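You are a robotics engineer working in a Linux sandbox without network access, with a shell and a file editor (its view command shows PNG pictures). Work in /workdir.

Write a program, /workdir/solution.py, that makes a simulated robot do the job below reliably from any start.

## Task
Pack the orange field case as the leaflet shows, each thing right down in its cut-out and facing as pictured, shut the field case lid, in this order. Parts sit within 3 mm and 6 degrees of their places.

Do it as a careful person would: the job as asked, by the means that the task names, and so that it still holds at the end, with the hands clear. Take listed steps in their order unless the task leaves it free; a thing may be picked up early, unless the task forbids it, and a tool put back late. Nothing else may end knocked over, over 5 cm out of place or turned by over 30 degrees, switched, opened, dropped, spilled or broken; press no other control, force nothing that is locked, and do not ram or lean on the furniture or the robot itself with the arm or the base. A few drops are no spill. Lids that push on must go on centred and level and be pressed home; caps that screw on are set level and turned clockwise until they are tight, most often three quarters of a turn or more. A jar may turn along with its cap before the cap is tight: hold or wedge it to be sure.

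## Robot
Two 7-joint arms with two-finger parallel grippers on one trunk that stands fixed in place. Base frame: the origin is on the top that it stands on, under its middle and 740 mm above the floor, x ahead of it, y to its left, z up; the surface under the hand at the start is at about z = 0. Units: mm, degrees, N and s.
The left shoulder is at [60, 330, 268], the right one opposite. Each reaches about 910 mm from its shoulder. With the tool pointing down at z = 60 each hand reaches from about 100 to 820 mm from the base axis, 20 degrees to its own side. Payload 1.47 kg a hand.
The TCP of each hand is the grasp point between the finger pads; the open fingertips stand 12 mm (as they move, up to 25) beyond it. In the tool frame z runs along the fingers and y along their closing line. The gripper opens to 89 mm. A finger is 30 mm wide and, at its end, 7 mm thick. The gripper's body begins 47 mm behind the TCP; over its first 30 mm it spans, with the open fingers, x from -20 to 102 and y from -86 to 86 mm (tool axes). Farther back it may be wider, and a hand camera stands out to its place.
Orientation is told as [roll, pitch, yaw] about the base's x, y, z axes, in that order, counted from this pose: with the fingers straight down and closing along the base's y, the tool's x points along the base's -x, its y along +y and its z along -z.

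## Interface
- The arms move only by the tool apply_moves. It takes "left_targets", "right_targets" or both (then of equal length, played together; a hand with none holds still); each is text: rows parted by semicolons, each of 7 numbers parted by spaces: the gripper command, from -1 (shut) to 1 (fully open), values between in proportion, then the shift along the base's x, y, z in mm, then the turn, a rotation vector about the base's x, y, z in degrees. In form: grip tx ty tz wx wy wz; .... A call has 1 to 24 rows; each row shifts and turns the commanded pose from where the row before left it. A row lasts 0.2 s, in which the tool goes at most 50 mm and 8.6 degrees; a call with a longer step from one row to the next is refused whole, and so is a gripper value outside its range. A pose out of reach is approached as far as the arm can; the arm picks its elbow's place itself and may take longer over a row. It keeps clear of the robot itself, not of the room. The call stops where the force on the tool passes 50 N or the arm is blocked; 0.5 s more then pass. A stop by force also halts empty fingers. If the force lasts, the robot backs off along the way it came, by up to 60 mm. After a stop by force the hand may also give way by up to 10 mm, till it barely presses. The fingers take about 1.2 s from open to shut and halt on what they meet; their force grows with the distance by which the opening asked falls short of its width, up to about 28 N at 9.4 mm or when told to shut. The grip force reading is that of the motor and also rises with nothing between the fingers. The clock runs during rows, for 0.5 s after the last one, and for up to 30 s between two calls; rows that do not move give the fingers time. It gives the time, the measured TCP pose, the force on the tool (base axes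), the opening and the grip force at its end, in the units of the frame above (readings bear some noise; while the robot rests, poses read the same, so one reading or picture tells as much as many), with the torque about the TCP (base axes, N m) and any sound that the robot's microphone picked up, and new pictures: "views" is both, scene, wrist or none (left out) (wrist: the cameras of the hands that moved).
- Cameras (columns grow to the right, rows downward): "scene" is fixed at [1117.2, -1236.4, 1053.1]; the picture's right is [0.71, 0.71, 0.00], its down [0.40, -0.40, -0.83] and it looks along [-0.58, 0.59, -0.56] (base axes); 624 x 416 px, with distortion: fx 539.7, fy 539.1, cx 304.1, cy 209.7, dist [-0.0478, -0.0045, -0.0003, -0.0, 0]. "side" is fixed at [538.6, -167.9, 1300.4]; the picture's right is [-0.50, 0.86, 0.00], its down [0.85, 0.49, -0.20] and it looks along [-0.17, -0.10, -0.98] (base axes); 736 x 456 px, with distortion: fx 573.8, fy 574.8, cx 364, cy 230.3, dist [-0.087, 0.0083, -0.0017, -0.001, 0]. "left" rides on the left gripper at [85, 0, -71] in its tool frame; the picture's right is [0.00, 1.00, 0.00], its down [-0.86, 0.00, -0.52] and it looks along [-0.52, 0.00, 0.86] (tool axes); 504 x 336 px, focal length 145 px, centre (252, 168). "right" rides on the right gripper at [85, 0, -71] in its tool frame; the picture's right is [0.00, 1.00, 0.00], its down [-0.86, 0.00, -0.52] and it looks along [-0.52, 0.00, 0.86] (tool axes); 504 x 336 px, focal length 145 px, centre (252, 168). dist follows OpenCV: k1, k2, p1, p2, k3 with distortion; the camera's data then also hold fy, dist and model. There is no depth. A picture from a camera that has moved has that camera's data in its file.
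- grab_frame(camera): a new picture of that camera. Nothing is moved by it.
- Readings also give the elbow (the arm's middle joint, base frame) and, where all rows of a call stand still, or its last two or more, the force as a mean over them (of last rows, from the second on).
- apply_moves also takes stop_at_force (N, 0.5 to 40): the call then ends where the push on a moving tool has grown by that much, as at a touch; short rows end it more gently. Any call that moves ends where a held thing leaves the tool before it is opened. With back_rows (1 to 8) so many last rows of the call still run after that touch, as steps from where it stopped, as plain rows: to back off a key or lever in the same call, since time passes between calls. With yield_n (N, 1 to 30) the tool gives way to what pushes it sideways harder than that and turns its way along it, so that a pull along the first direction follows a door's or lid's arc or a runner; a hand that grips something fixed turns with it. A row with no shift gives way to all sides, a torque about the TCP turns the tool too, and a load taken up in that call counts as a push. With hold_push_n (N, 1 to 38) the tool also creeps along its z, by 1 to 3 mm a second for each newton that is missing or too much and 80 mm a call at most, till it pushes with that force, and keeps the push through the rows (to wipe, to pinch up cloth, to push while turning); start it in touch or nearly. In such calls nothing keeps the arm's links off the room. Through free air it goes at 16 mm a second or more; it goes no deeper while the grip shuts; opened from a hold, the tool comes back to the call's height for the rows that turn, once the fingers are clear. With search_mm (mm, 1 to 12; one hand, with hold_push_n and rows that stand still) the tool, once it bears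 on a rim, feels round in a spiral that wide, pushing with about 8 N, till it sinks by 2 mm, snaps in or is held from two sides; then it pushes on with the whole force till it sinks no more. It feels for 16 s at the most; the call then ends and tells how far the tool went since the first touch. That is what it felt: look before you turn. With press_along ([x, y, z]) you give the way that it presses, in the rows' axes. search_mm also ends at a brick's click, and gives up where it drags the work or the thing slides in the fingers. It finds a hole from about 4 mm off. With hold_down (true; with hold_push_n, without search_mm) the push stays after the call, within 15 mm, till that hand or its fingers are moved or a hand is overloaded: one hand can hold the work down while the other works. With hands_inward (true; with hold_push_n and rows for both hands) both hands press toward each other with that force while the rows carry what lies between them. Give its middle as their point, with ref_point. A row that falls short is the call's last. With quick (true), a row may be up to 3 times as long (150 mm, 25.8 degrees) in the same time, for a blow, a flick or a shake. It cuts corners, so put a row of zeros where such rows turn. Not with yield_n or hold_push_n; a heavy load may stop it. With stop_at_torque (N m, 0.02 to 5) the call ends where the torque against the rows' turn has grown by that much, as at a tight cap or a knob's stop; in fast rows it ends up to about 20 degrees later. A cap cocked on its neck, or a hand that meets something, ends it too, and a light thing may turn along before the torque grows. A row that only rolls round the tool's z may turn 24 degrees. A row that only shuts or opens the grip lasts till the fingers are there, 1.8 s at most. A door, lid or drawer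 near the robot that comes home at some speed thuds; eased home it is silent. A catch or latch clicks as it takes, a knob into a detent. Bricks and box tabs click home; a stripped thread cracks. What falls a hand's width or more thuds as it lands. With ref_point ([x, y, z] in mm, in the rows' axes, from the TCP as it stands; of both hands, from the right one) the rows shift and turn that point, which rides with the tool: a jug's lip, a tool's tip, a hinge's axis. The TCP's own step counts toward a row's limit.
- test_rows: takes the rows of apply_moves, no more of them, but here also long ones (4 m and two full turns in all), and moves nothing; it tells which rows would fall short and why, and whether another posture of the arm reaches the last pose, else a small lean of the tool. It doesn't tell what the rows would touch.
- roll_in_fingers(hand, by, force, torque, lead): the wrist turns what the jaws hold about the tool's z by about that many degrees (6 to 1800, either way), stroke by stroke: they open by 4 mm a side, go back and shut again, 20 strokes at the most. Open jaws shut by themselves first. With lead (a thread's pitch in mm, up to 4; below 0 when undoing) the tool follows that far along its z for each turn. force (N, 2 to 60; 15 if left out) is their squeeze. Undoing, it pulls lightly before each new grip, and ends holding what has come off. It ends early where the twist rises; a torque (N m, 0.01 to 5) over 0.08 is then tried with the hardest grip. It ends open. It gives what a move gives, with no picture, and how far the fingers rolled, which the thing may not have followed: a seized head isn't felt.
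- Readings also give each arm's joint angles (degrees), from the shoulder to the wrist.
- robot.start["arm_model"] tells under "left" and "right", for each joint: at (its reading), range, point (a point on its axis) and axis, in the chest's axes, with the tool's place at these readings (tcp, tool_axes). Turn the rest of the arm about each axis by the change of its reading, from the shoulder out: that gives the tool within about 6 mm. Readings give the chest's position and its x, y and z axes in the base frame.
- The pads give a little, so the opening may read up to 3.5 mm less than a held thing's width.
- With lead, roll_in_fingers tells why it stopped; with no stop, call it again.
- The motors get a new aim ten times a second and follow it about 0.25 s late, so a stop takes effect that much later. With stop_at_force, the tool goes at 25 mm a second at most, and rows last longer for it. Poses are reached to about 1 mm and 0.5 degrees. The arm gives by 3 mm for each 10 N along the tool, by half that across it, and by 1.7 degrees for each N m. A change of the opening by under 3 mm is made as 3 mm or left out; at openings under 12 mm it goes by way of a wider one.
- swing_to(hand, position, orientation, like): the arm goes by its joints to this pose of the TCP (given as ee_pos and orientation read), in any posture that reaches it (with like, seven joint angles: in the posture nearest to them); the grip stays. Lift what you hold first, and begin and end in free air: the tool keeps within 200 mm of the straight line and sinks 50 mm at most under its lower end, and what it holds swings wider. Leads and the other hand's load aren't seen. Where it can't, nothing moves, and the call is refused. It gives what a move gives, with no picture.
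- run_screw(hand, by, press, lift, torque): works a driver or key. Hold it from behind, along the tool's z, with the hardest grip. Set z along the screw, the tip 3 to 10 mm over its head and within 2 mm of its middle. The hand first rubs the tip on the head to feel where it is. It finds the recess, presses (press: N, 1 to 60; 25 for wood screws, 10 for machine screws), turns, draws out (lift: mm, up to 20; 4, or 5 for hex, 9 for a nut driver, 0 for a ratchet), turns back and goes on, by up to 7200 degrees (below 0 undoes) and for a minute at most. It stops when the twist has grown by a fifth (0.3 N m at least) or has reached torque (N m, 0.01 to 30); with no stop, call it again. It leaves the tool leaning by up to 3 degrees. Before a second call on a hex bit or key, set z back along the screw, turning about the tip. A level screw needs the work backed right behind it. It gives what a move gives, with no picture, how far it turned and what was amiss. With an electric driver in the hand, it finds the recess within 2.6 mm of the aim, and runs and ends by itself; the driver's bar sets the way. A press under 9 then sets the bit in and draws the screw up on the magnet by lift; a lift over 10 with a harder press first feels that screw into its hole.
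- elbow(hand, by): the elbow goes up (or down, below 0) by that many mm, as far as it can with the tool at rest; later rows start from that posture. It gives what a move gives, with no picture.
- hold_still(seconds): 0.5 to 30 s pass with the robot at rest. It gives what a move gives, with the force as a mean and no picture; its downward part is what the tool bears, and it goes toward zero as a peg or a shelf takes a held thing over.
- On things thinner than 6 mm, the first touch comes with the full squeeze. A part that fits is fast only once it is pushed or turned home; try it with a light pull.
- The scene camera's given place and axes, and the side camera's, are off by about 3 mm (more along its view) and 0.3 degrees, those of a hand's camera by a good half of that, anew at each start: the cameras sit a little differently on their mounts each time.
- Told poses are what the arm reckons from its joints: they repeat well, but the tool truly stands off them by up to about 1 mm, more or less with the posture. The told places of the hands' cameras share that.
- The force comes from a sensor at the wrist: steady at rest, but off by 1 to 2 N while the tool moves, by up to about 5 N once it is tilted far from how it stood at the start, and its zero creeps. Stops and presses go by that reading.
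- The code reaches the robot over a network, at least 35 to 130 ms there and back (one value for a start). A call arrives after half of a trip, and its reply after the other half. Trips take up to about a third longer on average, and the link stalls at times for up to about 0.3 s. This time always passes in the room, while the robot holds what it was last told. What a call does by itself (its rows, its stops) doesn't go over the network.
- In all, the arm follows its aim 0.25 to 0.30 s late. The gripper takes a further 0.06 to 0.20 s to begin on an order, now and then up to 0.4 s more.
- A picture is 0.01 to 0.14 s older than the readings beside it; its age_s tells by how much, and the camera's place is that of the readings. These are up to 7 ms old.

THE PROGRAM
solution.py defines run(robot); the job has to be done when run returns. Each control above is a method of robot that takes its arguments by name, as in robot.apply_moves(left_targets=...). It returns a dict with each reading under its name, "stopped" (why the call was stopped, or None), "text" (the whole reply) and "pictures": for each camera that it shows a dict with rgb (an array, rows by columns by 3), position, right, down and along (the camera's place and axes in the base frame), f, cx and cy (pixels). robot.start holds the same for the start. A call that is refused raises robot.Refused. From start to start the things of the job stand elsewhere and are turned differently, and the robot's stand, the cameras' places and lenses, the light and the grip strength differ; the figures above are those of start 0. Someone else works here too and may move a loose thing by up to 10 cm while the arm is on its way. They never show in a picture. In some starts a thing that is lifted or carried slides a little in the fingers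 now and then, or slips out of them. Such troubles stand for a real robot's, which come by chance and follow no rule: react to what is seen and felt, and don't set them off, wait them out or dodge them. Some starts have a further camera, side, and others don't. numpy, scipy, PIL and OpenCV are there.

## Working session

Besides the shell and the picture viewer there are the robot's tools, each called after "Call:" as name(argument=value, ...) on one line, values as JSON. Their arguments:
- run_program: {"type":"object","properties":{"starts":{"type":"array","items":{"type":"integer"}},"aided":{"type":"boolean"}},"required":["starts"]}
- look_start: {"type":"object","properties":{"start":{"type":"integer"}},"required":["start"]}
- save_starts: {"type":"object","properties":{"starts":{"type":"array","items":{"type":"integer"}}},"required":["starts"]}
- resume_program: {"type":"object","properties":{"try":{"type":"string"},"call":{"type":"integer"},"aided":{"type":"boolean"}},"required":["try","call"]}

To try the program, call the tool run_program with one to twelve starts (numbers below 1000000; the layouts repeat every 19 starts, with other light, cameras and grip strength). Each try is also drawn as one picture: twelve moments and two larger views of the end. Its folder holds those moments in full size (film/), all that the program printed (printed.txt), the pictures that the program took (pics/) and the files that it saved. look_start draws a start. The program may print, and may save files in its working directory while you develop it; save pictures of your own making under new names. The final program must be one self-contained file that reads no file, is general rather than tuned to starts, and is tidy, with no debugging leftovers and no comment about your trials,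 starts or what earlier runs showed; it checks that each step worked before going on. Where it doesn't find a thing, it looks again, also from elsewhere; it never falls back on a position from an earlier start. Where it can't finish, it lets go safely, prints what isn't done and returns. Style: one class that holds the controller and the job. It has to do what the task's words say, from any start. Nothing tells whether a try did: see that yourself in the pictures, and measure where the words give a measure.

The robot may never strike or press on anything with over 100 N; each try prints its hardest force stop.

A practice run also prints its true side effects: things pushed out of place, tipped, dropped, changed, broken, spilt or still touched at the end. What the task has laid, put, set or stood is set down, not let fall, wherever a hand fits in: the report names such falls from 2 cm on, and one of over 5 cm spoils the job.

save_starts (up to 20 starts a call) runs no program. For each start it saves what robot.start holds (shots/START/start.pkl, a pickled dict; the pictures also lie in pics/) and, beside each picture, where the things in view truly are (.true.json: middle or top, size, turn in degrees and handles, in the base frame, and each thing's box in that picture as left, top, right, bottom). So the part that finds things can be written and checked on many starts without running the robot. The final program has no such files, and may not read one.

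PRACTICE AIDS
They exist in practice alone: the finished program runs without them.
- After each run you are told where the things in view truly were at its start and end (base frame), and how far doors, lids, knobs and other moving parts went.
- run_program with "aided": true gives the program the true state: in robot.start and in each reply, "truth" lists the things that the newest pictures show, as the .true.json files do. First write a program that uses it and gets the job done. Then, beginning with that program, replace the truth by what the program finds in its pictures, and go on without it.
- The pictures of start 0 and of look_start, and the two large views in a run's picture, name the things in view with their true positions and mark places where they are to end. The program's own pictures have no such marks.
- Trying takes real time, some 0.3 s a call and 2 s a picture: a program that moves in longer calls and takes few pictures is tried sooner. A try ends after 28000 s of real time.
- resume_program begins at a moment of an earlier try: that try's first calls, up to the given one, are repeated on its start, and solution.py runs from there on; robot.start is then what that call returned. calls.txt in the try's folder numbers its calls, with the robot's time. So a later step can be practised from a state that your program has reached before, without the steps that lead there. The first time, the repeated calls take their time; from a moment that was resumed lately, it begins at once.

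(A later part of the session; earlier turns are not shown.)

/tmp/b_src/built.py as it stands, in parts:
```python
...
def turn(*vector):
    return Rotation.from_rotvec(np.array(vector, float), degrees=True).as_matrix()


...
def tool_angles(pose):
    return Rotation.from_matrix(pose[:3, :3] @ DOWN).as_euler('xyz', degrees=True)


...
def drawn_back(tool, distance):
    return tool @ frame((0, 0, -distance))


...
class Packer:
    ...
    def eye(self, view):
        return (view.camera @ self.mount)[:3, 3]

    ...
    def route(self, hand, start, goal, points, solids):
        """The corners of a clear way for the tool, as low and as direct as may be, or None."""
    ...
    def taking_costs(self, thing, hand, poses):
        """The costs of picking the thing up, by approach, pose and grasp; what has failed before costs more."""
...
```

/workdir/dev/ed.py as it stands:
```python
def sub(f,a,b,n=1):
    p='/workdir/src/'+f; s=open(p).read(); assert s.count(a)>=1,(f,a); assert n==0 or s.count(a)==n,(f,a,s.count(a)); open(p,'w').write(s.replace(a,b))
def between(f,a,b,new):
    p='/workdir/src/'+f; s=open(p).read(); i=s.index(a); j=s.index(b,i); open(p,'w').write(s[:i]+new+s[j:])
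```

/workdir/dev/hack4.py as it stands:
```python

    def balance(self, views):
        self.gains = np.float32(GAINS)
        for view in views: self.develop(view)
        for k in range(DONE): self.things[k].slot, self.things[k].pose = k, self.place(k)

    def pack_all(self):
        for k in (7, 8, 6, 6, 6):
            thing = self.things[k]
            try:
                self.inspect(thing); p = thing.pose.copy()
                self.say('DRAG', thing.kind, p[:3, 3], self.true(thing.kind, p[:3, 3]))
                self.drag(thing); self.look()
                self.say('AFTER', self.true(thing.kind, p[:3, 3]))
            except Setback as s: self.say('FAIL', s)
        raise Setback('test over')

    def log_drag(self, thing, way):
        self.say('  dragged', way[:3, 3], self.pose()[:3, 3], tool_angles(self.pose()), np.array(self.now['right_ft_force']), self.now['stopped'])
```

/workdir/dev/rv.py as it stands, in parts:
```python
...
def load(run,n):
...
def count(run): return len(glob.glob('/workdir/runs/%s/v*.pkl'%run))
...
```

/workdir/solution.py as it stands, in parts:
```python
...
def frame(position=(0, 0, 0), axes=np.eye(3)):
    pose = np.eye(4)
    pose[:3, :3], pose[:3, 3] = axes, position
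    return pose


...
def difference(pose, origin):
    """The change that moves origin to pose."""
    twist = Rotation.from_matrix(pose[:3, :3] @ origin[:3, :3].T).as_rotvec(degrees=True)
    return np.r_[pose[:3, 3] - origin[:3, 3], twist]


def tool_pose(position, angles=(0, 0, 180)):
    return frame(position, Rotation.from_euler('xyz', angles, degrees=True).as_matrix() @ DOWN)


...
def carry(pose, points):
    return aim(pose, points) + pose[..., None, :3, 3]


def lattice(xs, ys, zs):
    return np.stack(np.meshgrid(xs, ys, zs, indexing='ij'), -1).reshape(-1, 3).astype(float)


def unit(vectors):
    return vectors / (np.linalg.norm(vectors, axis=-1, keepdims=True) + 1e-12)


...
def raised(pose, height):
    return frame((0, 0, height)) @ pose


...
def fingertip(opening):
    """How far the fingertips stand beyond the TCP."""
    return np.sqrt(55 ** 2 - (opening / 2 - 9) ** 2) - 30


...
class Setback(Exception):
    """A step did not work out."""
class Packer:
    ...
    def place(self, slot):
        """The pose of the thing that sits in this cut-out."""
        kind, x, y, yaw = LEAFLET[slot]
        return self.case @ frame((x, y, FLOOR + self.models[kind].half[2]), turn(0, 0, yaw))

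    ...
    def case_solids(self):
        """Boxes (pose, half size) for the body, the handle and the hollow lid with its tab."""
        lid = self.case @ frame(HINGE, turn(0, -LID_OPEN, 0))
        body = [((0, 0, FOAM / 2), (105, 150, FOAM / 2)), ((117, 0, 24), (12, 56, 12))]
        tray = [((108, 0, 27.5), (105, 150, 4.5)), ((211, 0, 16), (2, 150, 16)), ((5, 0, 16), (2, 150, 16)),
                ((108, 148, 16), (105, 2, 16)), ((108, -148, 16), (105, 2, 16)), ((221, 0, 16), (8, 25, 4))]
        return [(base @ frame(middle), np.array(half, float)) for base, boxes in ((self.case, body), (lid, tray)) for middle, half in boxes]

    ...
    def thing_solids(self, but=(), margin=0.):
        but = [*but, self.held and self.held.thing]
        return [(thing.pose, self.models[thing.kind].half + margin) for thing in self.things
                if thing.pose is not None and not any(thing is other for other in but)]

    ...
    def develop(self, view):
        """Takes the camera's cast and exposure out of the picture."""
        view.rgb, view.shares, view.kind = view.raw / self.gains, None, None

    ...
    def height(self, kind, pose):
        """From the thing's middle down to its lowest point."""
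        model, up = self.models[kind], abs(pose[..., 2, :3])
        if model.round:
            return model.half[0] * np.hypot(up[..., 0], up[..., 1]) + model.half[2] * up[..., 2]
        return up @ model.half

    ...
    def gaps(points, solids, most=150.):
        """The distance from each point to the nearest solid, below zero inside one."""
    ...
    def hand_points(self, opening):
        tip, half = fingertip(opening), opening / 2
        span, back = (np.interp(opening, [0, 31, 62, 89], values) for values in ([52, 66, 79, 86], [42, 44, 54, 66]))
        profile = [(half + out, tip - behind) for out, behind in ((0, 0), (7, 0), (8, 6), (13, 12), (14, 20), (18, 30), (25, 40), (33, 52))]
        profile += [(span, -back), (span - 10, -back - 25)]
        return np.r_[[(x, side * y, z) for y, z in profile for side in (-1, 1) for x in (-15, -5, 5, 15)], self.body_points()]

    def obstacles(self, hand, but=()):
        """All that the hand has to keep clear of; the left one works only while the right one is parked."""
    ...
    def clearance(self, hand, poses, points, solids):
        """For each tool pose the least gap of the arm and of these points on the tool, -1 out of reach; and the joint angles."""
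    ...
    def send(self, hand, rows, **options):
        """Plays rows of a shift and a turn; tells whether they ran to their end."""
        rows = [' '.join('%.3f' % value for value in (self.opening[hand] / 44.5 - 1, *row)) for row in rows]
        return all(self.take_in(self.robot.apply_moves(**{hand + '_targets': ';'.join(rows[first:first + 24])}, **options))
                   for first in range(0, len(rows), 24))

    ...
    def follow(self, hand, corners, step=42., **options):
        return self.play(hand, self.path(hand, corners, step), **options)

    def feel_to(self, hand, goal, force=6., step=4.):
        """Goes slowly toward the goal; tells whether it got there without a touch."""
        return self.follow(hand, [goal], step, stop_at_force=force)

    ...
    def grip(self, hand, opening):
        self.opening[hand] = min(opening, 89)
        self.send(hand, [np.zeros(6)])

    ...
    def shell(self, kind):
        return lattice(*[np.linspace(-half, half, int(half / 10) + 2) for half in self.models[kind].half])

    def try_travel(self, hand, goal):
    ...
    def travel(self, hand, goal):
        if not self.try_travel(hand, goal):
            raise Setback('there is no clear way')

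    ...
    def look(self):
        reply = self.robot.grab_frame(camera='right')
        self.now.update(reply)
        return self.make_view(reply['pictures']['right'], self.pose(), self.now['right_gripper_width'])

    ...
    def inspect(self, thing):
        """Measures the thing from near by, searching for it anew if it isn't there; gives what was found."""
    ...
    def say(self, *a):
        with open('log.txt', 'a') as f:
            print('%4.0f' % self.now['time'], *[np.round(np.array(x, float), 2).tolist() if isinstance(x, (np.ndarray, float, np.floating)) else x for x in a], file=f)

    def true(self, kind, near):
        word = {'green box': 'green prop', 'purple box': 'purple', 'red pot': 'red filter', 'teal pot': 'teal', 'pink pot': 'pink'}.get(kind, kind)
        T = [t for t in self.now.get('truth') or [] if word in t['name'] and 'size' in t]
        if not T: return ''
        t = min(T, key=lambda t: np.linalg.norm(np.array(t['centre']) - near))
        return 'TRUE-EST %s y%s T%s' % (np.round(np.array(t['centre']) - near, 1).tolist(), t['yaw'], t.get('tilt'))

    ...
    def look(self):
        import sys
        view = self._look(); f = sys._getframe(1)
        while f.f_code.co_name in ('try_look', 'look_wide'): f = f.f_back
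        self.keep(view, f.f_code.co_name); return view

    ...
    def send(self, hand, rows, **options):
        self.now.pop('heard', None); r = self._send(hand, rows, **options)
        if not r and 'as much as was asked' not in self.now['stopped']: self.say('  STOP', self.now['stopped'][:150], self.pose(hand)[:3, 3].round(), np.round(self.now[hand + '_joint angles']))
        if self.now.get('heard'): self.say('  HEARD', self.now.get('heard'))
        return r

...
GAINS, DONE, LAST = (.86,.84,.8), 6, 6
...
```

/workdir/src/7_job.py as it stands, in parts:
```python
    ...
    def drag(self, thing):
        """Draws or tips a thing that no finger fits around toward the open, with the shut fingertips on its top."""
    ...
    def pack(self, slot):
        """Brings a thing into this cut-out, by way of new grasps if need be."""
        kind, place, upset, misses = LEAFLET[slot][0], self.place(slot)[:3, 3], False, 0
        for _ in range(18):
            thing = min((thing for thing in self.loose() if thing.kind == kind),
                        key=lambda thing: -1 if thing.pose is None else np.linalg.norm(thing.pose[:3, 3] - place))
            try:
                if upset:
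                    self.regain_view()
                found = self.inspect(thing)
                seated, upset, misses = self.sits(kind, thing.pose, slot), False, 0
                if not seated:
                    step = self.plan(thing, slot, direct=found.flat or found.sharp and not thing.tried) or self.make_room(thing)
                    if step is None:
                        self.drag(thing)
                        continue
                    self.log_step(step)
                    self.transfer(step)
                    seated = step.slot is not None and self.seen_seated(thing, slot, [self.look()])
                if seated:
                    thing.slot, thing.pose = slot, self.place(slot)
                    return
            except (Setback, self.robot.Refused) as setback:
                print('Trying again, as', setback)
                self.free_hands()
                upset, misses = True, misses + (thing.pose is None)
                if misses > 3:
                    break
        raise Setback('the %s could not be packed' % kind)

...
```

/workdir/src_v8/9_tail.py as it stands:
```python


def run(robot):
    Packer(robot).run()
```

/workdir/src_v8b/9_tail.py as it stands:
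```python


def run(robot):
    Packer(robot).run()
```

Call:
resume_program(try="032_start2008", call=555, aided=true)

```text
start 2008: the program ran to its end; ended at 1078 s after 122 calls; force stops 1, the hardest at 50 N; side effects: none; picture: runs/035_start2008/film.png
truly, at the start (base frame, mm): folded travel drone middle [325.0, -525.0, 28.0], turned 90.0 degrees; spare flight pack middle [434.0, -604.0, 27.0], turned -106.0 degrees; spare flight pack middle [425.0, -553.0, 27.0], turned 90.0 degrees; spare flight pack middle [425.0, -501.0, 27.0], turned 90.0 degrees; spare flight pack middle [403.0, -451.0, 27.0], turned 95.0 degrees; green propeller box middle [312.0, -70.0, 28.0], turned -5.0 degrees; purple propeller box middle [370.0, 15.0, 28.0], turned 90.0 degrees; white action camera middle [346.0, 100.0, 30.0], turned -170.0 degrees; yellow cell checker middle [435.0, 60.0, 27.0], turned 90.0 degrees; red filter pot middle [577.0, 67.0, 19.0], turned 15.0 degrees; teal filter pot middle [535.0, 0.0, 28.0], turned -155.0 degrees; pink filter pot middle [432.0, -16.0, 28.0], turned -117.0 degrees; silver charging hub middle [573.0, -543.0, 25.0], turned -116.0 degrees; field case lid middle [268.0, -250.0, 156.0], turned to 102.0 degrees (shut 0.0, open 102.0); orange field case middle [432.0, -250.0, 31.0], turned 90.0 degrees; green kit board middle [420.0, -250.0, 5.0], turned 90.0 degrees
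truly, at the end (base frame, mm): folded travel drone middle [357.0, -326.0, 50.0], turned 90.0 degrees; spare flight pack middle [435.0, -263.0, 49.0], turned 90.0 degrees; spare flight pack middle [436.0, -300.0, 49.0], turned 90.0 degrees; spare flight pack middle [436.0, -338.0, 49.0], turned 90.0 degrees; spare flight pack middle [435.0, -375.0, 49.0], turned 90.0 degrees; green propeller box middle [305.0, -62.0, 20.0], turned 10.0 degrees; purple propeller box middle [447.0, -531.0, 28.0], turned 0.0 degrees; white action camera middle [346.0, 100.0, 30.0], turned -170.0 degrees; yellow cell checker middle [342.0, 222.0, 18.0], turned 180.0 degrees; red filter pot middle [577.0, 67.0, 19.0], turned 15.0 degrees; teal filter pot middle [535.0, 0.0, 28.0], turned -155.0 degrees; pink filter pot middle [492.0, 81.0, 28.0], turned 176.0 degrees; silver charging hub middle [501.0, -321.0, 49.0], turned -90.0 degrees; field case lid middle [268.0, -250.0, 156.0], turned to 102.0 degrees (shut 0.0, open 102.0); orange field case middle [432.0, -250.0, 31.0], turned 90.0 degrees; green kit board middle [420.0, -250.0, 5.0], turned 90.0 degrees
truly, parts that move: field case lid turns from 0 (shut) to 102 (open) degrees: 102 at the start, 102 to 102 on the way, 102 at the end
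Stopped, as test over. The lid is not latched. Not packed: green box, purple box, camera, checker, red pot, teal pot, pink pot.
```

```bash
cd /workdir; cut -c1-300 runs/035_start2008/log.txt | grep -v "search"
```

```text
 916 DRAG purple box [447.17, -530.0, 27.5] TRUE-EST [-0.2, -1.0, 0.5] y0.0 T0
 931   dragged [-35.36, -35.36, 0.0] [410.9, -566.4, 62.1] [0.0, 0.0, 44.6] [1.4, -0.2, 0.9] None
 932 AFTER TRUE-EST [-0.2, -1.0, 0.5] y0.0 T0
 948 DRAG camera [345.32, 100.21, 29.5] TRUE-EST [0.7, -0.2, 0.5] y-170.0 T0
 963   STOP stopped in row 16 (right hand): the force on the tool passed its limit at 50 N (the readings are from after the stop); the commanded pose is now the m [328.0, 85.0, 71.0] [59.0, 18.0, -2.0, 123.0, 1.0, 40.0, 146.0]
 963   dragged [-35.36, -35.36, 0.0] [328.2, 84.7, 71.0] [0.1, -0.1, 89.9] [0.2, -0.8, 2.6] stopped in row 16 (right hand): the force on the tool passed its limit at 50 N (the readings are from after the stop); the commanded pose is now the measured one
 964 AFTER TRUE-EST [0.7, -0.2, 0.5] y-170.0 T0
 981 DRAG green box [310.25, -90.51, 28.73] TRUE-EST [0.8, 0.5, -0.7] y14.0 T0
 997   dragged [-12.94, 48.3, 0.0] [329.4, -29.2, 59.9] [-20.1, 19.8, -89.9] [1.2, -0.6, 0.9] None
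 999 AFTER TRUE-EST [-5.2, 26.5, -8.7] y11.0 T90
1008   measure green box [True, False, True] [0.95, 3517.17, 0.0, 1.0, 0.0, 0.73] v 25
1014   measure green box [True, False, True] [0.97, 3443.61, 0.0, 1.0, 0.0, 0.76] v 26
1020   measure green box [True, False, True] [0.96, 3600.77, 0.0, 1.0, 0.0, 0.75] v 27
1020 DRAG green box [304.04, -64.89, 20.0] TRUE-EST [1.0, 0.9, -0.0] y11.0 T90
1041   dragged [-12.94, 48.3, 0.0] [293.5, -22.3, 48.1] [-20.3, -20.0, -90.0] [1.5, -0.7, 1.0] None
1042 AFTER TRUE-EST [1.0, 0.9, -0.0] y11.0 T90
1059 DRAG green box [304.11, -63.96, 20.0] TRUE-EST [0.9, -0.0, -0.0] y11.0 T90
1073   dragged [-12.94, 48.3, 0.0] [292.7, -19.8, 47.6] [-20.0, -19.9, -89.9] [1.2, -0.6, 0.8] None
1074 AFTER TRUE-EST [0.9, 2.0, -0.0] y10.0 T90
1074 SETBACK test over v 31 [-126.49, 229.23, 92.4] 0.0 [1.1, -0.6, 0.7]
```

```bash
cd /workdir/dev; cat > e4.py <<'EOF'
from ed import *
between('7_job.py','    def drag(self, thing):','    def free_hands', '''    def drag(self, thing):
        """Draws or tips a thing that no finger fits around toward the open, with a corner of the shut fingers on its top."""
        half, pose, near = self.models[thing.kind].half, thing.pose, self.case_solids() + self.thing_solids([thing])
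        across, along = sorted((pose[:3, k] * (1, 1, 0) * half[k] for k in np.argsort(abs(pose[2, :3]))[:2]), key=np.linalg.norm)
        way = max((frame(side * 45 * unit(across)) for side in (-1, 1)),
                  key=lambda way: self.gaps(carry(way @ pose, self.shell(thing.kind)), near).min())
        top, leans = raised(pose, self.height(thing.kind, pose))[:3, 3], lattice([-20, 20], [-20, 20], range(45, 316, 45))
        tools = [tool_pose(top + share * along, angles) for share in (0, -.3, .3, -.6, .6) for angles in self.random.permutation(leans)]
        tools = np.array([tool @ frame((*np.sign(tool[2, :2]) * (15, 7), -fingertip(0))) for tool in tools])
        room = np.min([self.clearance('right', poses, self.hand_points(0), self.obstacles('right', [thing]))[0]
                       for poses in (tools, way @ tools)], 0)
        self.grip('right', 0)
        for tool in tools[room > 3][np.argsort(room[room > 3] < 8, kind='stable')][:12]:
            if self.try_travel('right', raised(tool, 25)):
                if self.feel_to('right', raised(tool, -8), 3.):
                    raise Setback('the fingers did not find the top of the %s' % thing.kind)
                pressed = raised(self.pose(), -2)
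                self.follow('right', [pressed, way @ pressed], 3., stop_at_force=18)
                self.log_drag(thing, way)
                self.follow('right', [raised(self.pose(), 45)], 15)
                return
        raise Setback('the %s cannot be grasped' % thing.kind)

''')
EOF
python e4.py; cd ..; sed -i 's/for k in (7, 8, 6, 6, 6):/for k in (7, 8, 6, 11, 9, 7):/' dev/hack4.py; (cat src/[0-8]_*.py dev/hack4.py; echo; echo "GAINS, DONE, LAST = (.86,.84,.8), 6, 6"; cat src/9_tail.py) > solution.py; python -m py_compile solution.py
```

```text
(no output)
```

Call:
resume_program(try="032_start2008", call=555, aided=true)

```text
start 2008: the program ran to its end; ended at 1074 s after 132 calls; force stops 0; side effects: none; picture: runs/036_start2008/film.png
truly, at the start (base frame, mm): folded travel drone middle [325.0, -525.0, 28.0], turned 90.0 degrees; spare flight pack middle [434.0, -604.0, 27.0], turned -106.0 degrees; spare flight pack middle [425.0, -553.0, 27.0], turned 90.0 degrees; spare flight pack middle [425.0, -501.0, 27.0], turned 90.0 degrees; spare flight pack middle [403.0, -451.0, 27.0], turned 95.0 degrees; green propeller box middle [312.0, -70.0, 28.0], turned -5.0 degrees; purple propeller box middle [370.0, 15.0, 28.0], turned 90.0 degrees; white action camera middle [346.0, 100.0, 30.0], turned -170.0 degrees; yellow cell checker middle [435.0, 60.0, 27.0], turned 90.0 degrees; red filter pot middle [577.0, 67.0, 19.0], turned 15.0 degrees; teal filter pot middle [535.0, 0.0, 28.0], turned -155.0 degrees; pink filter pot middle [432.0, -16.0, 28.0], turned -117.0 degrees; silver charging hub middle [573.0, -543.0, 25.0], turned -116.0 degrees; field case lid middle [268.0, -250.0, 156.0], turned to 102.0 degrees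 (shut 0.0, open 102.0); orange field case middle [432.0, -250.0, 31.0], turned 90.0 degrees; green kit board middle [420.0, -250.0, 5.0], turned 90.0 degrees
truly, at the end (base frame, mm): folded travel drone middle [357.0, -327.0, 50.0], turned 90.0 degrees; spare flight pack middle [435.0, -263.0, 49.0], turned 90.0 degrees; spare flight pack middle [436.0, -300.0, 49.0], turned 90.0 degrees; spare flight pack middle [436.0, -338.0, 49.0], turned 90.0 degrees; spare flight pack middle [435.0, -376.0, 49.0], turned 90.0 degrees; green propeller box middle [311.0, -90.0, 28.0], turned 14.0 degrees; purple propeller box middle [447.0, -558.0, 20.0], turned 0.0 degrees; white action camera middle [347.0, 99.0, 30.0], turned -166.0 degrees; yellow cell checker middle [343.0, 246.0, 18.0], turned 180.0 degrees; red filter pot middle [577.0, 67.0, 19.0], turned 15.0 degrees; teal filter pot middle [535.0, 0.0, 28.0], turned -155.0 degrees; pink filter pot middle [492.0, 81.0, 28.0], turned 176.0 degrees; silver charging hub middle [501.0, -321.0, 49.0], turned -90.0 degrees; field case lid middle [268.0, -250.0, 156.0], turned to 102.0 degrees (shut 0.0, open 102.0); field case leaflet middle [96.0, -620.0, 133.0], turned 102.0 degrees; orange field case middle [432.0, -250.0, 31.0], turned 90.0 degrees
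truly, parts that move: field case lid turns from 0 (shut) to 102 (open) degrees: 102 at the start, 102 to 102 on the way, 102 at the end
Stopped, as test over. The lid is not latched. Not packed: green box, purple box, camera, checker, red pot, teal pot, pink pot.
```

```bash
cd /workdir; cut -c1-300 runs/036_start2008/log.txt | grep -v "search"
```

```text
 911 DRAG purple box [446.85, -530.72, 27.5] TRUE-EST [0.2, -0.3, 0.5] y0.0 T0
 924   dragged [0.08, -45.0, 0.0] [449.1, -581.0, 71.7] [-20.0, 20.0, 135.0] [1.5, 0.0, 1.3] None
 925 AFTER TRUE-EST [0.2, -28.3, -7.5] y0.0 T90
 939 DRAG camera [345.52, 99.28, 29.5] TRUE-EST [0.5, 0.7, 0.5] y-170.0 T0
 951   dragged [8.18, -44.25, 0.0] [347.7, 55.9, 74.8] [20.3, -19.9, 179.7] [1.1, -0.5, 0.9] None
 952 AFTER TRUE-EST [1.5, -0.3, 0.5] y-166.0 T0
 965 DRAG green box [310.17, -90.03, 27.5] TRUE-EST [0.8, 0.0, 0.5] y14.0 T0
 981   dragged [-10.9, 43.66, -0.0] [331.9, -33.6, 72.0] [20.0, -19.9, 90.0] [1.3, -0.8, 0.8] None
 983 AFTER TRUE-EST [0.8, 0.0, 0.5] y14.0 T0
1001 DRAG teal pot [534.15, -0.6, 28.0] TRUE-EST [0.8, 0.6, -0.0] y-155.0 T0
1013   dragged [-42.61, -14.46, 0.0] [486.9, -12.6, 72.9] [-20.0, -20.1, 134.9] [2.0, -0.1, 1.2] None
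1014 AFTER TRUE-EST [0.8, 0.6, -0.0] y-155.0 T0
1028 DRAG checker [341.48, 221.31, 18.0] TRUE-EST [0.5, 0.7, -0.0] y180.0 T0
1041   dragged [-0.12, 45.0, -0.0] [339.3, 261.9, 64.6] [-20.1, -19.7, -135.0] [2.1, -0.4, 4.6] None
1042 AFTER TRUE-EST [1.5, 24.7, -0.0] y180.0 T0
1057 DRAG purple box [446.77, -558.55, 20.0] TRUE-EST [0.2, -0.4, -0.0] y0.0 T90
1072   dragged [0.34, -45.0, 0.0] [442.0, -604.8, 56.6] [-19.8, -20.2, 179.9] [1.2, -0.6, 1.1] None
1074 AFTER TRUE-EST [0.2, 0.6, -0.0] y0.0 T90
1074 SETBACK test over v 32 [21.95, -354.1, 101.6] 0.0 [1.6, -0.2, 0.6]
```

```bash
cd /workdir/dev; cat > e4.py <<'EOF'
from ed import *
sub('7_job.py','''                pressed = raised(self.pose(), -2)
                self.follow('right', [pressed, way @ pressed], 3., stop_at_force=18)
''','''                rows = np.outer([0] * 5 + [1] * 18, difference(way, frame()) / 18)
                self.send('right', rows, hold_push_n=7, press_along=[0, 0, -1], stop_at_force=25)
''')
sub('7_job.py','side * 45 * unit(across)','side * 50 * unit(across)')
EOF
python e4.py; cd ..; sed -i 's/for k in (7, 8, 6, 11, 9, 7):/for k in (7, 8, 6, 11, 6, 6):/; s/except Setback as s: self.say/except (Setback, self.robot.Refused) as s: self.say/' dev/hack4.py; (cat src/[0-8]_*.py dev/hack4.py; echo; echo "GAINS, DONE, LAST = (.86,.84,.8), 6, 6"; cat src/9_tail.py) > solution.py; python -m py_compile solution.py
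```

```text
(no output)
```

Call:
resume_program(try="032_start2008", call=555, aided=true)

```text
start 2008: the program ran to its end; ended at 1097 s after 135 calls; force stops 0; side effects: none; picture: runs/037_start2008/film.png
truly, at the start (base frame, mm): folded travel drone middle [325.0, -525.0, 28.0], turned 90.0 degrees; spare flight pack middle [434.0, -604.0, 27.0], turned -106.0 degrees; spare flight pack middle [425.0, -553.0, 27.0], turned 90.0 degrees; spare flight pack middle [425.0, -501.0, 27.0], turned 90.0 degrees; spare flight pack middle [403.0, -451.0, 27.0], turned 95.0 degrees; green propeller box middle [312.0, -70.0, 28.0], turned -5.0 degrees; purple propeller box middle [370.0, 15.0, 28.0], turned 90.0 degrees; white action camera middle [346.0, 100.0, 30.0], turned -170.0 degrees; yellow cell checker middle [435.0, 60.0, 27.0], turned 90.0 degrees; red filter pot middle [577.0, 67.0, 19.0], turned 15.0 degrees; teal filter pot middle [535.0, 0.0, 28.0], turned -155.0 degrees; pink filter pot middle [432.0, -16.0, 28.0], turned -117.0 degrees; silver charging hub middle [573.0, -543.0, 25.0], turned -116.0 degrees; field case lid middle [268.0, -250.0, 156.0], turned to 102.0 degrees (shut 0.0, open 102.0); orange field case middle [432.0, -250.0, 31.0], turned 90.0 degrees; green kit board middle [420.0, -250.0, 5.0], turned 90.0 degrees
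truly, at the end (base frame, mm): folded travel drone middle [357.0, -326.0, 50.0], turned 90.0 degrees; spare flight pack middle [435.0, -263.0, 49.0], turned 90.0 degrees; spare flight pack middle [436.0, -300.0, 49.0], turned 90.0 degrees; spare flight pack middle [436.0, -338.0, 49.0], turned 90.0 degrees; spare flight pack middle [435.0, -376.0, 49.0], turned 90.0 degrees; green propeller box middle [306.0, -63.0, 20.0], turned 7.0 degrees; purple propeller box middle [448.0, -558.0, 20.0], turned 0.0 degrees; white action camera middle [355.0, 66.0, 23.0], turned -165.0 degrees; yellow cell checker middle [342.0, 222.0, 18.0], turned 180.0 degrees; red filter pot middle [577.0, 67.0, 19.0], turned 15.0 degrees; teal filter pot middle [505.0, -9.0, 23.0], turned -72.0 degrees; pink filter pot middle [493.0, 81.0, 28.0], turned 176.0 degrees; silver charging hub middle [501.0, -321.0, 49.0], turned -90.0 degrees; field case lid middle [268.0, -250.0, 156.0], turned to 102.0 degrees (shut 0.0, open 102.0); orange field case middle [432.0, -250.0, 31.0], turned 90.0 degrees; green kit board middle [420.0, -250.0, 5.0], turned 90.0 degrees
truly, parts that move: field case lid turns from 0 (shut) to 102 (open) degrees: 102 at the start, 102 to 102 on the way, 102 at the end
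Stopped, as test over. The lid is not latched. Not packed: green box, purple box, camera, checker, red pot, teal pot, pink pot.
```

```bash
cd /workdir; cut -c1-300 runs/037_start2008/log.txt | grep -v "search"
```

```text
 911 DRAG purple box [447.04, -529.83, 27.5] TRUE-EST [-0.0, -1.2, 0.5] y0.0 T0
 926   dragged [0.75, -49.99, -0.0] [448.6, -585.4, 63.5] [-20.2, 20.1, 135.0] [1.3, -0.4, 0.9] None
 927 AFTER TRUE-EST [1.0, -28.2, -7.5] y0.0 T90
 941 DRAG camera [345.51, 99.73, 29.5] TRUE-EST [0.5, 0.3, 0.5] y-170.0 T0
 954   dragged [9.42, -49.11, 0.0] [348.9, 52.7, 66.0] [20.0, -19.9, 180.0] [1.1, -0.8, 0.9] None
 955 AFTER TRUE-EST [8.5, -33.7, -6.5] y-165.0 T90
 968 DRAG green box [309.74, -90.54, 27.5] TRUE-EST [1.3, 0.5, 0.5] y14.0 T0
 986   dragged [-12.51, 48.41, -0.0] [329.4, -28.0, 53.9] [19.6, -20.0, 90.3] [1.3, -0.8, 0.4] None
 987 AFTER TRUE-EST [-3.7, 25.5, -7.5] y8.0 T90
1004 DRAG teal pot [534.1, -0.46, 28.0] TRUE-EST [0.9, 0.5, -0.0] y-155.0 T0
1018   dragged [-47.42, -15.86, 0.0] [482.1, -13.4, 65.7] [-19.9, -20.2, 135.0] [1.3, -0.6, 0.8] None
1019 AFTER TRUE-EST [-29.1, -8.5, -5.0] y-72.0 T90
1034   measure green box [True, False, True] [0.95, 3532.03, 0.0, 1.0, 0.0, 0.85] v 28
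1041   measure green box [True, False, True] [0.96, 3461.01, 0.0, 1.0, 0.0, 0.83] v 29
1046   measure green box [True, False, True] [0.97, 3608.7, 0.0, 1.0, 0.0, 0.79] v 30
1046 DRAG green box [305.63, -66.11, 20.0] TRUE-EST [0.4, 1.1, -0.0] y8.0 T90
1067   dragged [-7.0, 49.51, 0.0] [300.5, -20.6, 47.6] [-20.1, -19.8, -90.0] [1.0, -0.8, 1.1] None
1068 AFTER TRUE-EST [0.4, 2.1, -0.0] y7.0 T90
1077 DRAG green box [304.93, -63.98, 20.0] TRUE-EST [1.1, -0.0, -0.0] y7.0 T90
1092   dragged [-6.3, 49.6, -0.0] [295.0, -16.2, 46.6] [19.8, -20.1, -135.0] [1.5, -0.8, 0.8] None
1094 AFTER TRUE-EST [1.1, 1.0, -0.0] y7.0 T90
1094 SETBACK test over v 34 [-124.85, 233.68, 91.4] 0.0 [0.7, -0.9, 0.6]
```

```bash
cd /workdir/dev; cat > e4.py <<'EOF'
from ed import *
between('7_job.py','    def drag(self, thing):','    def free_hands', '''    def level_axes(self, thing):
        """From the thing's middle to its side and to its end."""
        axes = thing.pose[:3, :3].T * (1, 1, 0) * self.models[thing.kind].half[:, None]
        return sorted(axes[np.argsort(abs(thing.pose[2, :3]))[:2]], key=np.linalg.norm)

    def room_after(self, thing, way):
        return self.gaps(carry(way @ thing.pose, self.shell(thing.kind)), self.case_solids() + self.thing_solids([thing])).min()

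    def start_stroke(self, thing, tools, way):
        """Takes the shut fingers over one of these poses that stays clear along the way; gives that pose or None."""
        points, solids = self.hand_points(0), self.obstacles('right', [thing])
        room = np.min([self.clearance('right', frame(share * way[:3, 3]) @ tools, points, solids)[0] for share in (0, .3, .7, 1)], 0)
        self.grip('right', 0)
        tools = tools[room > 3][np.argsort(room[room > 3] < 8, kind='stable')]
        return next((tool for tool in tools[:12] if self.try_travel('right', raised(tool, 40))), None)

    def shove(self, thing):
        """Pushes a thing that no finger fits around lengthwise to where it can be grasped; tells whether there was a way."""
        (across, along), middle = self.level_axes(thing), thing.pose[:3, 3]
        for distance in (50, -50, 90, -90, 130, -130):
            way, ahead = frame(distance * unit(along)), np.sign(distance) * unit(along)
            if (middle[0] + way[0, 3] < max(middle[0] + 15, self.board[0, 3] + 130) and self.room_after(thing, way) > -8
                    and np.isfinite(self.taking_costs(thing, 'right', (way @ thing.pose)[None]).min())):
                behind, yaw = middle - ahead * (np.linalg.norm(along) + 24), np.degrees(np.arctan2(ahead[1], ahead[0]))
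                tools = np.array([drawn_back(tool_pose(behind + offset * unit(across), (0, pitch, yaw + side)), fingertip(0))
                                  for pitch, offset, side in lattice([0, -25, 25], [0, -9, 9], [-90, 90])])
                tool = self.start_stroke(thing, tools, way)
                if tool is not None:
                    if self.feel_to('right', tool):
                        self.feel_to('right', frame(10 * ahead) @ way @ tool, 12.)
                    self.follow('right', [frame(-6 * ahead) @ self.pose(), raised(frame(-6 * ahead) @ self.pose(), 45)], 15)
                    thing.pose = way @ thing.pose
                    return True
        return False

    def tip_over(self, thing):
        """Tips a thing that no finger fits around toward the open, with a corner of the fingers on its top."""
        across, along = self.level_axes(thing)
        way = max((frame(side * 50 * unit(across)) for side in (-1, 1)), key=lambda way: self.room_after(thing, way))
        top, leans = raised(thing.pose, self.height(thing.kind, thing.pose))[:3, 3], lattice([-20, 20], [-20, 20], range(45, 316, 45))
        tools = [tool_pose(top + share * along, angles) for share in (0, -.3, .3, -.6, .6) for angles in self.random.permutation(leans)]
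        tool = self.start_stroke(thing, np.array([tool @ frame((*np.sign(tool[2, :2]) * (15, 7), -fingertip(0))) for tool in tools]), way)
        if tool is None or self.feel_to('right', raised(tool, -8), 3.):
            raise Setback('the %s cannot be grasped' % thing.kind)
        rows = np.outer([0] * 5 + [1] * 18, difference(way, frame()) / 18)
        self.send('right', rows, hold_push_n=7, press_along=[0, 0, -1], stop_at_force=25)
        self.log_drag(thing, way)
        self.follow('right', [raised(self.pose(), 45)], 15)

''')
sub('7_job.py','''                    if step is None:
                        self.drag(thing)
                        continue
''','''                    if step is None:
                        if not self.shove(thing):
                            self.tip_over(thing)
                        continue
''')
EOF
python e4.py; cat > d3.py <<'EOF'
from rv import *
run='032_start2008'; s,v=load(run,20); thing=s.things[6]
run='032_start2008'; s,v=load(run,count(run)); thing=s.things[6]; print(thing.pose.round(2))
s.grip=lambda *a: None
def tt(hand,goal):
    c=s.route(hand, s.pose(hand), goal, s.hand_points(0), s.obstacles(hand)); print('   travel', goal[:3,3].round(), tool_angles(goal).round(), c is not None); return c is not None
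s.try_travel=tt; s.feel_to=lambda h,g,*a: print('   feel',g[:3,3].round()) or True; s.follow=lambda *a,**k: True
import time
p0=thing.pose.copy()
lie=turn(90,0,0)
for name,p in [('real',p0)]+[(n,frame((x,y,z),turn(0,0,yaw)@R)) for R,z,w in ((lie,20,18.5),(np.eye(3),27.5,11)) for n,x,y,yaw in (('left',370,-99+w,0),('left',420,-99+w,0),('left',470,-99+w,0),('right',380,-401-w,0),('right',450,-401-w,0),('front',526+w,-135,90),('handle',550+w,-250,90))]:
    thing.pose=p; t=time.time(); print(name,p[:3,3],'grasp',s.taking_costs(thing,'right',p[None]).min().round(1), end=' '); r=s.shove(thing); print('  ->',r,thing.pose[:3,3].round(),round(time.time()-t,1))
EOF
export OMP_NUM_THREADS=1 OPENBLAS_NUM_THREADS=1; python d3.py
```

```text
[[  0.97  -0.24  -0.   309.4 ]
 [  0.24   0.97   0.   -92.07]
 [  0.    -0.     1.    27.5 ]
 [  0.     0.     0.     1.  ]]
real [309.4  -92.07  27.5 ] grasp inf   -> False [309. -92.  28.] 3.1
left [370.  -80.5  20. ] grasp inf    travel [446. -70.  82.] [  0. -25. -90.] True
   feel [446. -70.  42.]
   feel [346. -70.  42.]
  -> True [280. -80.  20.] 0.9
left [420.  -80.5  20. ] grasp inf    travel [344. -70.  82.] [  0. -25. -90.] True
   feel [344. -70.  42.]
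   feel [444. -70.  42.]
  -> True [510. -80.  20.] 0.8
left [470.  -80.5  20. ] grasp inf    travel [394. -72.  84.] [  0.   0. -90.] True
   feel [394. -72.  44.]
   feel [454. -72.  44.]
  -> True [520. -80.  20.] 0.5
right [ 380.  -419.5   20. ] grasp inf    travel [ 304. -430.   82.] [ -0. -25.  90.] True
   feel [ 304. -430.   42.]
   feel [ 444. -430.   42.]
  -> True [ 510. -420.   20.] 1.4
right [ 450.  -419.5   20. ] grasp inf    travel [ 374. -430.   82.] [ -0. -25.  90.] True
   feel [ 374. -430.   42.]
   feel [ 434. -430.   42.]
  -> True [ 500. -420.   20.] 0.6
front [ 544.5 -135.    20. ] grasp inf   -> False [ 544. -135.   20.] 1.6
handle [ 568.5 -250.    20. ] grasp inf    travel [ 577. -326.   84.] [  0.   0. 180.] True
   feel [ 577. -326.   44.]
   feel [ 577. -266.   44.]
  -> True [ 568. -200.   20.] 0.5
left [370.  -88.   27.5] grasp inf    travel [446. -79.  92.] [ 0.  0. 90.] True
   feel [446. -79.  52.]
   feel [346. -79.  52.]
  -> True [280. -88.  28.] 0.9
left [420.  -88.   27.5] grasp inf    travel [344. -69.  89.] [  0. -25. -90.] True
   feel [344. -69.  49.]
   feel [444. -69.  49.]
  -> True [510. -88.  28.] 0.8
left [470.  -88.   27.5] grasp inf    travel [394. -79.  92.] [  0.   0. -90.] True
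   feel [394. -79.  52.]
   feel [454. -79.  52.]
  -> True [520. -88.  28.] 0.5
right [ 380.  -412.    27.5] grasp inf    travel [ 304. -431.   89.] [ -0. -25.  90.] True
   feel [ 304. -431.   49.]
   feel [ 444. -431.   49.]
  -> True [ 510. -412.   28.] 1.5
right [ 450.  -412.    27.5] grasp inf    travel [ 374. -421.   92.] [  0.   0. -90.] True
   feel [ 374. -421.   52.]
   feel [ 434. -421.   52.]
  -> True [ 500. -412.   28.] 0.5
front [ 537.  -135.    27.5] grasp inf   -> False [ 537. -135.   28.] 1.0
handle [ 561.  -250.    27.5] grasp 7.1    travel [ 570. -326.   92.] [  0.   0. 180.] True
   feel [ 570. -326.   52.]
   feel [ 570. -266.   52.]
  -> True [ 561. -200.   28.] 0.6
```

```bash
cd /workdir/dev; cat > e4.py <<'EOF'
from ed import *
between('7_job.py','    def shove(self, thing):','    def tip_over', '''    def shove(self, thing):
        """Pushes a thing that no finger fits around lengthwise to where it can be grasped; tells whether there was a way."""
        (across, along), middle = self.level_axes(thing), thing.pose[:3, 3]
        ways = np.array([frame(distance * unit(along)) for distance in (50, -50, 90, -90, 130, -130, 170, -170)])
        on_table = middle[0] + ways[:, 0, 3] < max(middle[0] + 15, self.board[0, 3] + 130)
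        ways = ways[on_table & [self.room_after(thing, way) > -8 for way in ways]]
        costs = [self.taking_costs(thing, 'right', (way @ thing.pose)[None]).min() + np.linalg.norm(way[:3, 3]) / 40 for way in ways]
        for way in ways[np.argsort(costs)[:np.isfinite(costs).sum()]]:
            ahead = unit(way[:3, 3])
            behind, yaw = middle - ahead * (np.linalg.norm(along) + 24), np.degrees(np.arctan2(ahead[1], ahead[0]))
            tools = [tool_pose(behind + offset * unit(across), (0, pitch, yaw + side))
                     for pitch, offset, side in lattice([0, -25, 25], [0, -9, 9], [-90, 90])]
            tool = self.start_stroke(thing, drawn_back(np.array(tools), fingertip(0)), way)
            if tool is not None:
                if self.feel_to('right', tool):
                    self.feel_to('right', frame(10 * ahead) @ way @ tool, 12.)
                back = frame(-6 * ahead) @ self.pose()
                self.follow('right', [back, raised(back, 45)], 15)
                thing.pose = way @ thing.pose
                return True
        return False

''')
EOF
python e4.py; export OMP_NUM_THREADS=1 OPENBLAS_NUM_THREADS=1; python d3.py | grep -v feel; cat > hack4.py <<'EOF'

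    def balance(self, views):
        self.gains = np.float32(GAINS)
        for view in views: self.develop(view)
        for k in range(DONE): self.things[k].slot, self.things[k].pose = k, self.place(k)

    def pack_all(self):
        thing = self.things[7]
        self.inspect(thing); self.tip_over(thing); self.inspect(thing)
        tool = drawn_back(tool_pose(thing.pose[:3, 3] + (0, -45, 0)), fingertip(0))
        self.grip('right', 0); self.travel('right', raised(tool, 40)); self.feel_to('right', tool)
        goal = tool.copy(); goal[1, 3] = -440; self.feel_to('right', goal, 4.)
        back = frame((0, -8, 0)) @ self.pose(); self.follow('right', [back, raised(back, 45)], 15); self.look()
        thing.pose[1, 3] = -420
        self.say('SET UP', self.true(thing.kind, thing.pose[:3, 3]))
        self.pack(7); self.pack(6)
        raise Setback('test over')

    _shove = shove

    def shove(self, thing):
        p = thing.pose[:3, 3].copy(); self.say('SHOVE', thing.kind, p, self.true(thing.kind, p)); r = self._shove(thing); self.look()
        self.say('SHOVED', r, thing.pose[:3, 3], self.true(thing.kind, thing.pose[:3, 3])); return r

    def log_drag(self, thing, way):
        self.say('  dragged', way[:3, 3], self.pose()[:3, 3], tool_angles(self.pose()), np.array(self.now['right_ft_force']), self.now['stopped'])

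EOF
cd ..; (cat src/[0-8]_*.py dev/hack4.py; echo; echo "GAINS, DONE, LAST = (.86,.84,.8), 6, 6"; cat src/9_tail.py) > solution.py; python -m py_compile solution.py
```

```text
[[  0.97  -0.24  -0.   309.4 ]
 [  0.24   0.97   0.   -92.07]
 [  0.    -0.     1.    27.5 ]
 [  0.     0.     0.     1.  ]]
real [309.4  -92.07  27.5 ] grasp inf   -> False [309. -92.  28.] 2.7
left [370.  -80.5  20. ] grasp inf    travel [294. -70.  82.] [  0. -25. -90.] True
  -> True [540. -80.  20.] 1.7
left [420.  -80.5  20. ] grasp inf    travel [344. -70.  82.] [  0. -25. -90.] True
  -> True [510. -80.  20.] 1.3
left [470.  -80.5  20. ] grasp inf    travel [394. -72.  84.] [  0.   0. -90.] True
  -> True [520. -80.  20.] 1.7
right [ 380.  -419.5   20. ] grasp inf    travel [ 304. -430.   82.] [ -0. -25.  90.] True
  -> True [ 510. -420.   20.] 2.7
right [ 450.  -419.5   20. ] grasp inf    travel [ 374. -430.   82.] [ -0. -25.  90.] True
  -> True [ 540. -420.   20.] 2.5
front [ 544.5 -135.    20. ] grasp inf   -> False [ 544. -135.   20.] 2.9
handle [ 568.5 -250.    20. ] grasp inf    travel [ 577. -326.   84.] [  0.   0. 180.] True
  -> True [ 568. -160.   20.] 2.3
left [370.  -88.   27.5] grasp inf    travel [294. -69.  89.] [  0. -25. -90.] True
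  -> True [540. -88.  28.] 1.9
left [420.  -88.   27.5] grasp inf    travel [344. -69.  89.] [  0. -25. -90.] True
  -> True [510. -88.  28.] 1.5
left [470.  -88.   27.5] grasp inf    travel [394. -79.  92.] [  0.   0. -90.] True
  -> True [520. -88.  28.] 1.1
right [ 380.  -412.    27.5] grasp inf    travel [ 304. -431.   89.] [ -0. -25.  90.] True
  -> True [ 510. -412.   28.] 3.0
right [ 450.  -412.    27.5] grasp inf    travel [ 374. -421.   92.] [  0.   0. -90.] True
  -> True [ 540. -412.   28.] 2.7
front [ 537.  -135.    27.5] grasp inf   -> False [ 537. -135.   28.] 1.4
handle [ 561.  -250.    27.5] grasp 7.1    travel [ 570. -326.   92.] [  0.   0. 180.] True
  -> True [ 561. -160.   28.] 2.9
```

Call:
resume_program(try="032_start2008", call=555, aided=true)

```text
start 2008: the program ran to its end; ended at 1406 s after 332 calls; force stops 0; side effects: none; picture: runs/038_start2008/film.png
truly, at the start (base frame, mm): folded travel drone middle [325.0, -525.0, 28.0], turned 90.0 degrees; spare flight pack middle [434.0, -604.0, 27.0], turned -106.0 degrees; spare flight pack middle [425.0, -553.0, 27.0], turned 90.0 degrees; spare flight pack middle [425.0, -501.0, 27.0], turned 90.0 degrees; spare flight pack middle [403.0, -451.0, 27.0], turned 95.0 degrees; green propeller box middle [312.0, -70.0, 28.0], turned -5.0 degrees; purple propeller box middle [370.0, 15.0, 28.0], turned 90.0 degrees; white action camera middle [346.0, 100.0, 30.0], turned -170.0 degrees; yellow cell checker middle [435.0, 60.0, 27.0], turned 90.0 degrees; red filter pot middle [577.0, 67.0, 19.0], turned 15.0 degrees; teal filter pot middle [535.0, 0.0, 28.0], turned -155.0 degrees; pink filter pot middle [432.0, -16.0, 28.0], turned -117.0 degrees; silver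 charging hub middle [573.0, -543.0, 25.0], turned -116.0 degrees; field case lid middle [268.0, -250.0, 156.0], turned to 102.0 degrees (shut 0.0, open 102.0); orange field case middle [432.0, -250.0, 31.0], turned 90.0 degrees; green kit board middle [420.0, -250.0, 5.0], turned 90.0 degrees
truly, at the end (base frame, mm): folded travel drone middle [357.0, -327.0, 50.0], turned 90.0 degrees; spare flight pack middle [435.0, -263.0, 49.0], turned 90.0 degrees; spare flight pack middle [436.0, -300.0, 49.0], turned 90.0 degrees; spare flight pack middle [436.0, -338.0, 49.0], turned 90.0 degrees; spare flight pack middle [435.0, -376.0, 49.0], turned 90.0 degrees; green propeller box middle [340.0, -174.0, 50.0], turned -90.0 degrees; purple propeller box middle [380.0, -175.0, 50.0], turned 90.0 degrees; white action camera middle [346.0, 100.0, 30.0], turned -170.0 degrees; yellow cell checker middle [342.0, 222.0, 18.0], turned 180.0 degrees; red filter pot middle [577.0, 67.0, 19.0], turned 15.0 degrees; teal filter pot middle [535.0, 0.0, 28.0], turned -155.0 degrees; pink filter pot middle [492.0, 81.0, 28.0], turned 176.0 degrees; silver charging hub middle [501.0, -321.0, 49.0], turned -90.0 degrees; field case lid middle [268.0, -250.0, 156.0], turned to 102.0 degrees (shut 0.0, open 102.0); orange field case middle [432.0, -250.0, 31.0], turned 90.0 degrees; green kit board middle [420.0, -250.0, 5.0], turned 90.0 degrees
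truly, parts that move: field case lid turns from 0 (shut) to 102 (open) degrees: 102 at the start, 102 to 102 on the way, 102 at the end
Stopped, as test over. The lid is not latched. Not packed: camera, checker, red pot, teal pot, pink pot.
```

```bash
cd /workdir; cut -c1-260 runs/038_start2008/log.txt | grep -v "search\| aim \|swing"
```

```text
 929   dragged [0.7, -50.0, 0.0] [449.9, -585.9, 64.7] [-20.1, 20.0, 134.9] [1.3, -0.5, 1.3] None
 963 SET UP TRUE-EST [1.4, 1.0, -0.0] y0.0 T90
 969 SHOVE purple box [447.9, -418.31, 20.0] TRUE-EST [1.1, -0.7, -0.0] y0.0 T90
1000 SHOVED True [537.9, -417.66, 20.0] TRUE-EST [-0.9, -1.3, -0.0] y1.0 T90
1009 STEP purple box right w 37.0 8 from [117.0, -168.0, 20.0] [0.0, -1.0, -0.0] [-12.0, -38.0, -179.0] to ([27.0, -280.0, 61.0], [-1.0, 0.0, 0.0]) [-6.0, 52.0, -135.0] [0.98, 2738.86, 0.29, 1.0, 0.29, 0.83] v 24
1019   there [-2.32, -0.36, 0.0] 0.98 1434 TRUE-EST [0.6, -1.0, -0.0] y1.0 T90 v 25
1064 STEP purple box right w 22.0 12 from [27.0, -280.0, 61.0] [-1.0, 0.0, -0.0] [-0.0, -52.0, 131.0] to ([27.0, -280.0, 28.0], [0.0, 0.0, 1.0]) [-0.0, 38.0, 45.0] [0.99, 1047.45, 0.58, 1.0, 0.43, 0.69] v 27
1079   there [-2.75, 2.62, 0.0] 0.37 0 TRUE-EST [1.3, -1.1, -0.0] y135.0 T90 v 28
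1125 STEP purple box right w 22.0 12 from [27.0, -280.0, 27.0] [0.0, -0.0, 1.0] [-0.0, -0.0, -135.0] to 7 [0.0, 0.0, -90.0] [0.97, 2411.95, 0.9, 1.0, 0.9, 0.97] v 30
1135   there [-0.38, -0.17, 0.0] 0.98 2354 TRUE-EST [-0.2, -0.3, 0.5] y45.0 T0 v 31
1148   grip [-0.16, 0.0, 0.0] at [-0.52, 29.7, 0.1] 0.95 w 22.1 TRUE-EST [-0.2, -0.1, 0.5] y45.0 T0 v 32
1156   case [0.39, -0.18, 0.0] 1.0
1164   low [-0.11, 0.09, 0.1, -0.2, -0.2, 0.12] J [19, -6, 8, 152, 1, 34, -65]
1166   seat purple box [-0.18, -0.49, 0.36] 1.0 0.54 0.99 v 34
1176 SHOVE green box [309.54, -90.9, 27.5] TRUE-EST [1.5, 0.9, 0.5] y14.0 T0
1194 SHOVED False [309.54, -90.9, 27.5] TRUE-EST [1.5, 0.9, 0.5] y14.0 T0
1206   dragged [-12.9, 48.31, -0.0] [329.0, -28.7, 53.0] [-19.9, 20.1, -89.9] [1.4, -1.1, 0.7] None
1217   measure green box [True, False, True] [0.96, 3506.93, 0.0, 1.0, 0.0, 0.71] v 39
1224   measure green box [True, False, True] [0.98, 3440.78, 0.0, 1.0, 0.0, 0.79] v 40
1239 STEP green box right w 37.0 8 from [-114.0, 184.0, 20.0] [0.0, -1.0, 0.0] [12.0, -38.0, -171.0] to ([-77.0, 229.0, 61.0], [1.0, 0.0, 0.0]) [6.0, 52.0, 135.0] [0.96, 3536.85, 0.2, 1.0, 0.0, 0.79] v 41
1256   there [-1.41, 1.7, 0.0] 0.94 1435 TRUE-EST [1.1, 0.4, -0.0] y8.0 T90 v 42
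1302 STEP green box right w 22.0 12 from [-75.0, 232.0, 61.0] [1.0, 0.0, -0.0] [0.0, -52.0, -130.0] to ([72.0, 470.0, 18.0], [0.0, 0.0, 1.0]) [0.0, 38.0, -45.0] [0.97, 1056.85, 0.52, 1.0, 0.45, 0.85] v 44
1318   there [-4.03, -3.95, 0.0] 0.37 0 TRUE-EST [0.4, 0.2, 0.0] y-135.0 T90 v 45
1361 STEP green box right w 22.0 12 from [72.0, 471.0, 19.0] [-0.0, -0.0, 1.0] [-0.0, 0.0, -44.0] to 6 [0.0, 0.0, -90.0] [0.89, 2424.17, 0.92, 1.0, 0.92, 0.65] v 47
1373   there [0.16, -0.78, 0.0] 0.88 2348 TRUE-EST [0.9, -0.0, 0.5] y-45.0 T0 v 48
1386   grip [-1.2, 0.0, 0.0] at [-0.4, 30.1, 0.1] 0.69 w 22.1 TRUE-EST [0.4, 0.2, 0.5] y-45.0 T0 v 49
1396   case [-0.58, -0.09, -0.37] 1.0
1403   low [0.77, 0.17, -0.1, -0.0, -0.0, 0.19] J [31, -13, -2, 158, 0, 34, -61]
1406   seat green box [0.08, -0.46, -0.03] 1.0 0.53 0.93 v 51
1406 SETBACK test over v 51 [-79.63, 75.73, 123.8] 28.1 [0.8, -0.4, 0.8]
```

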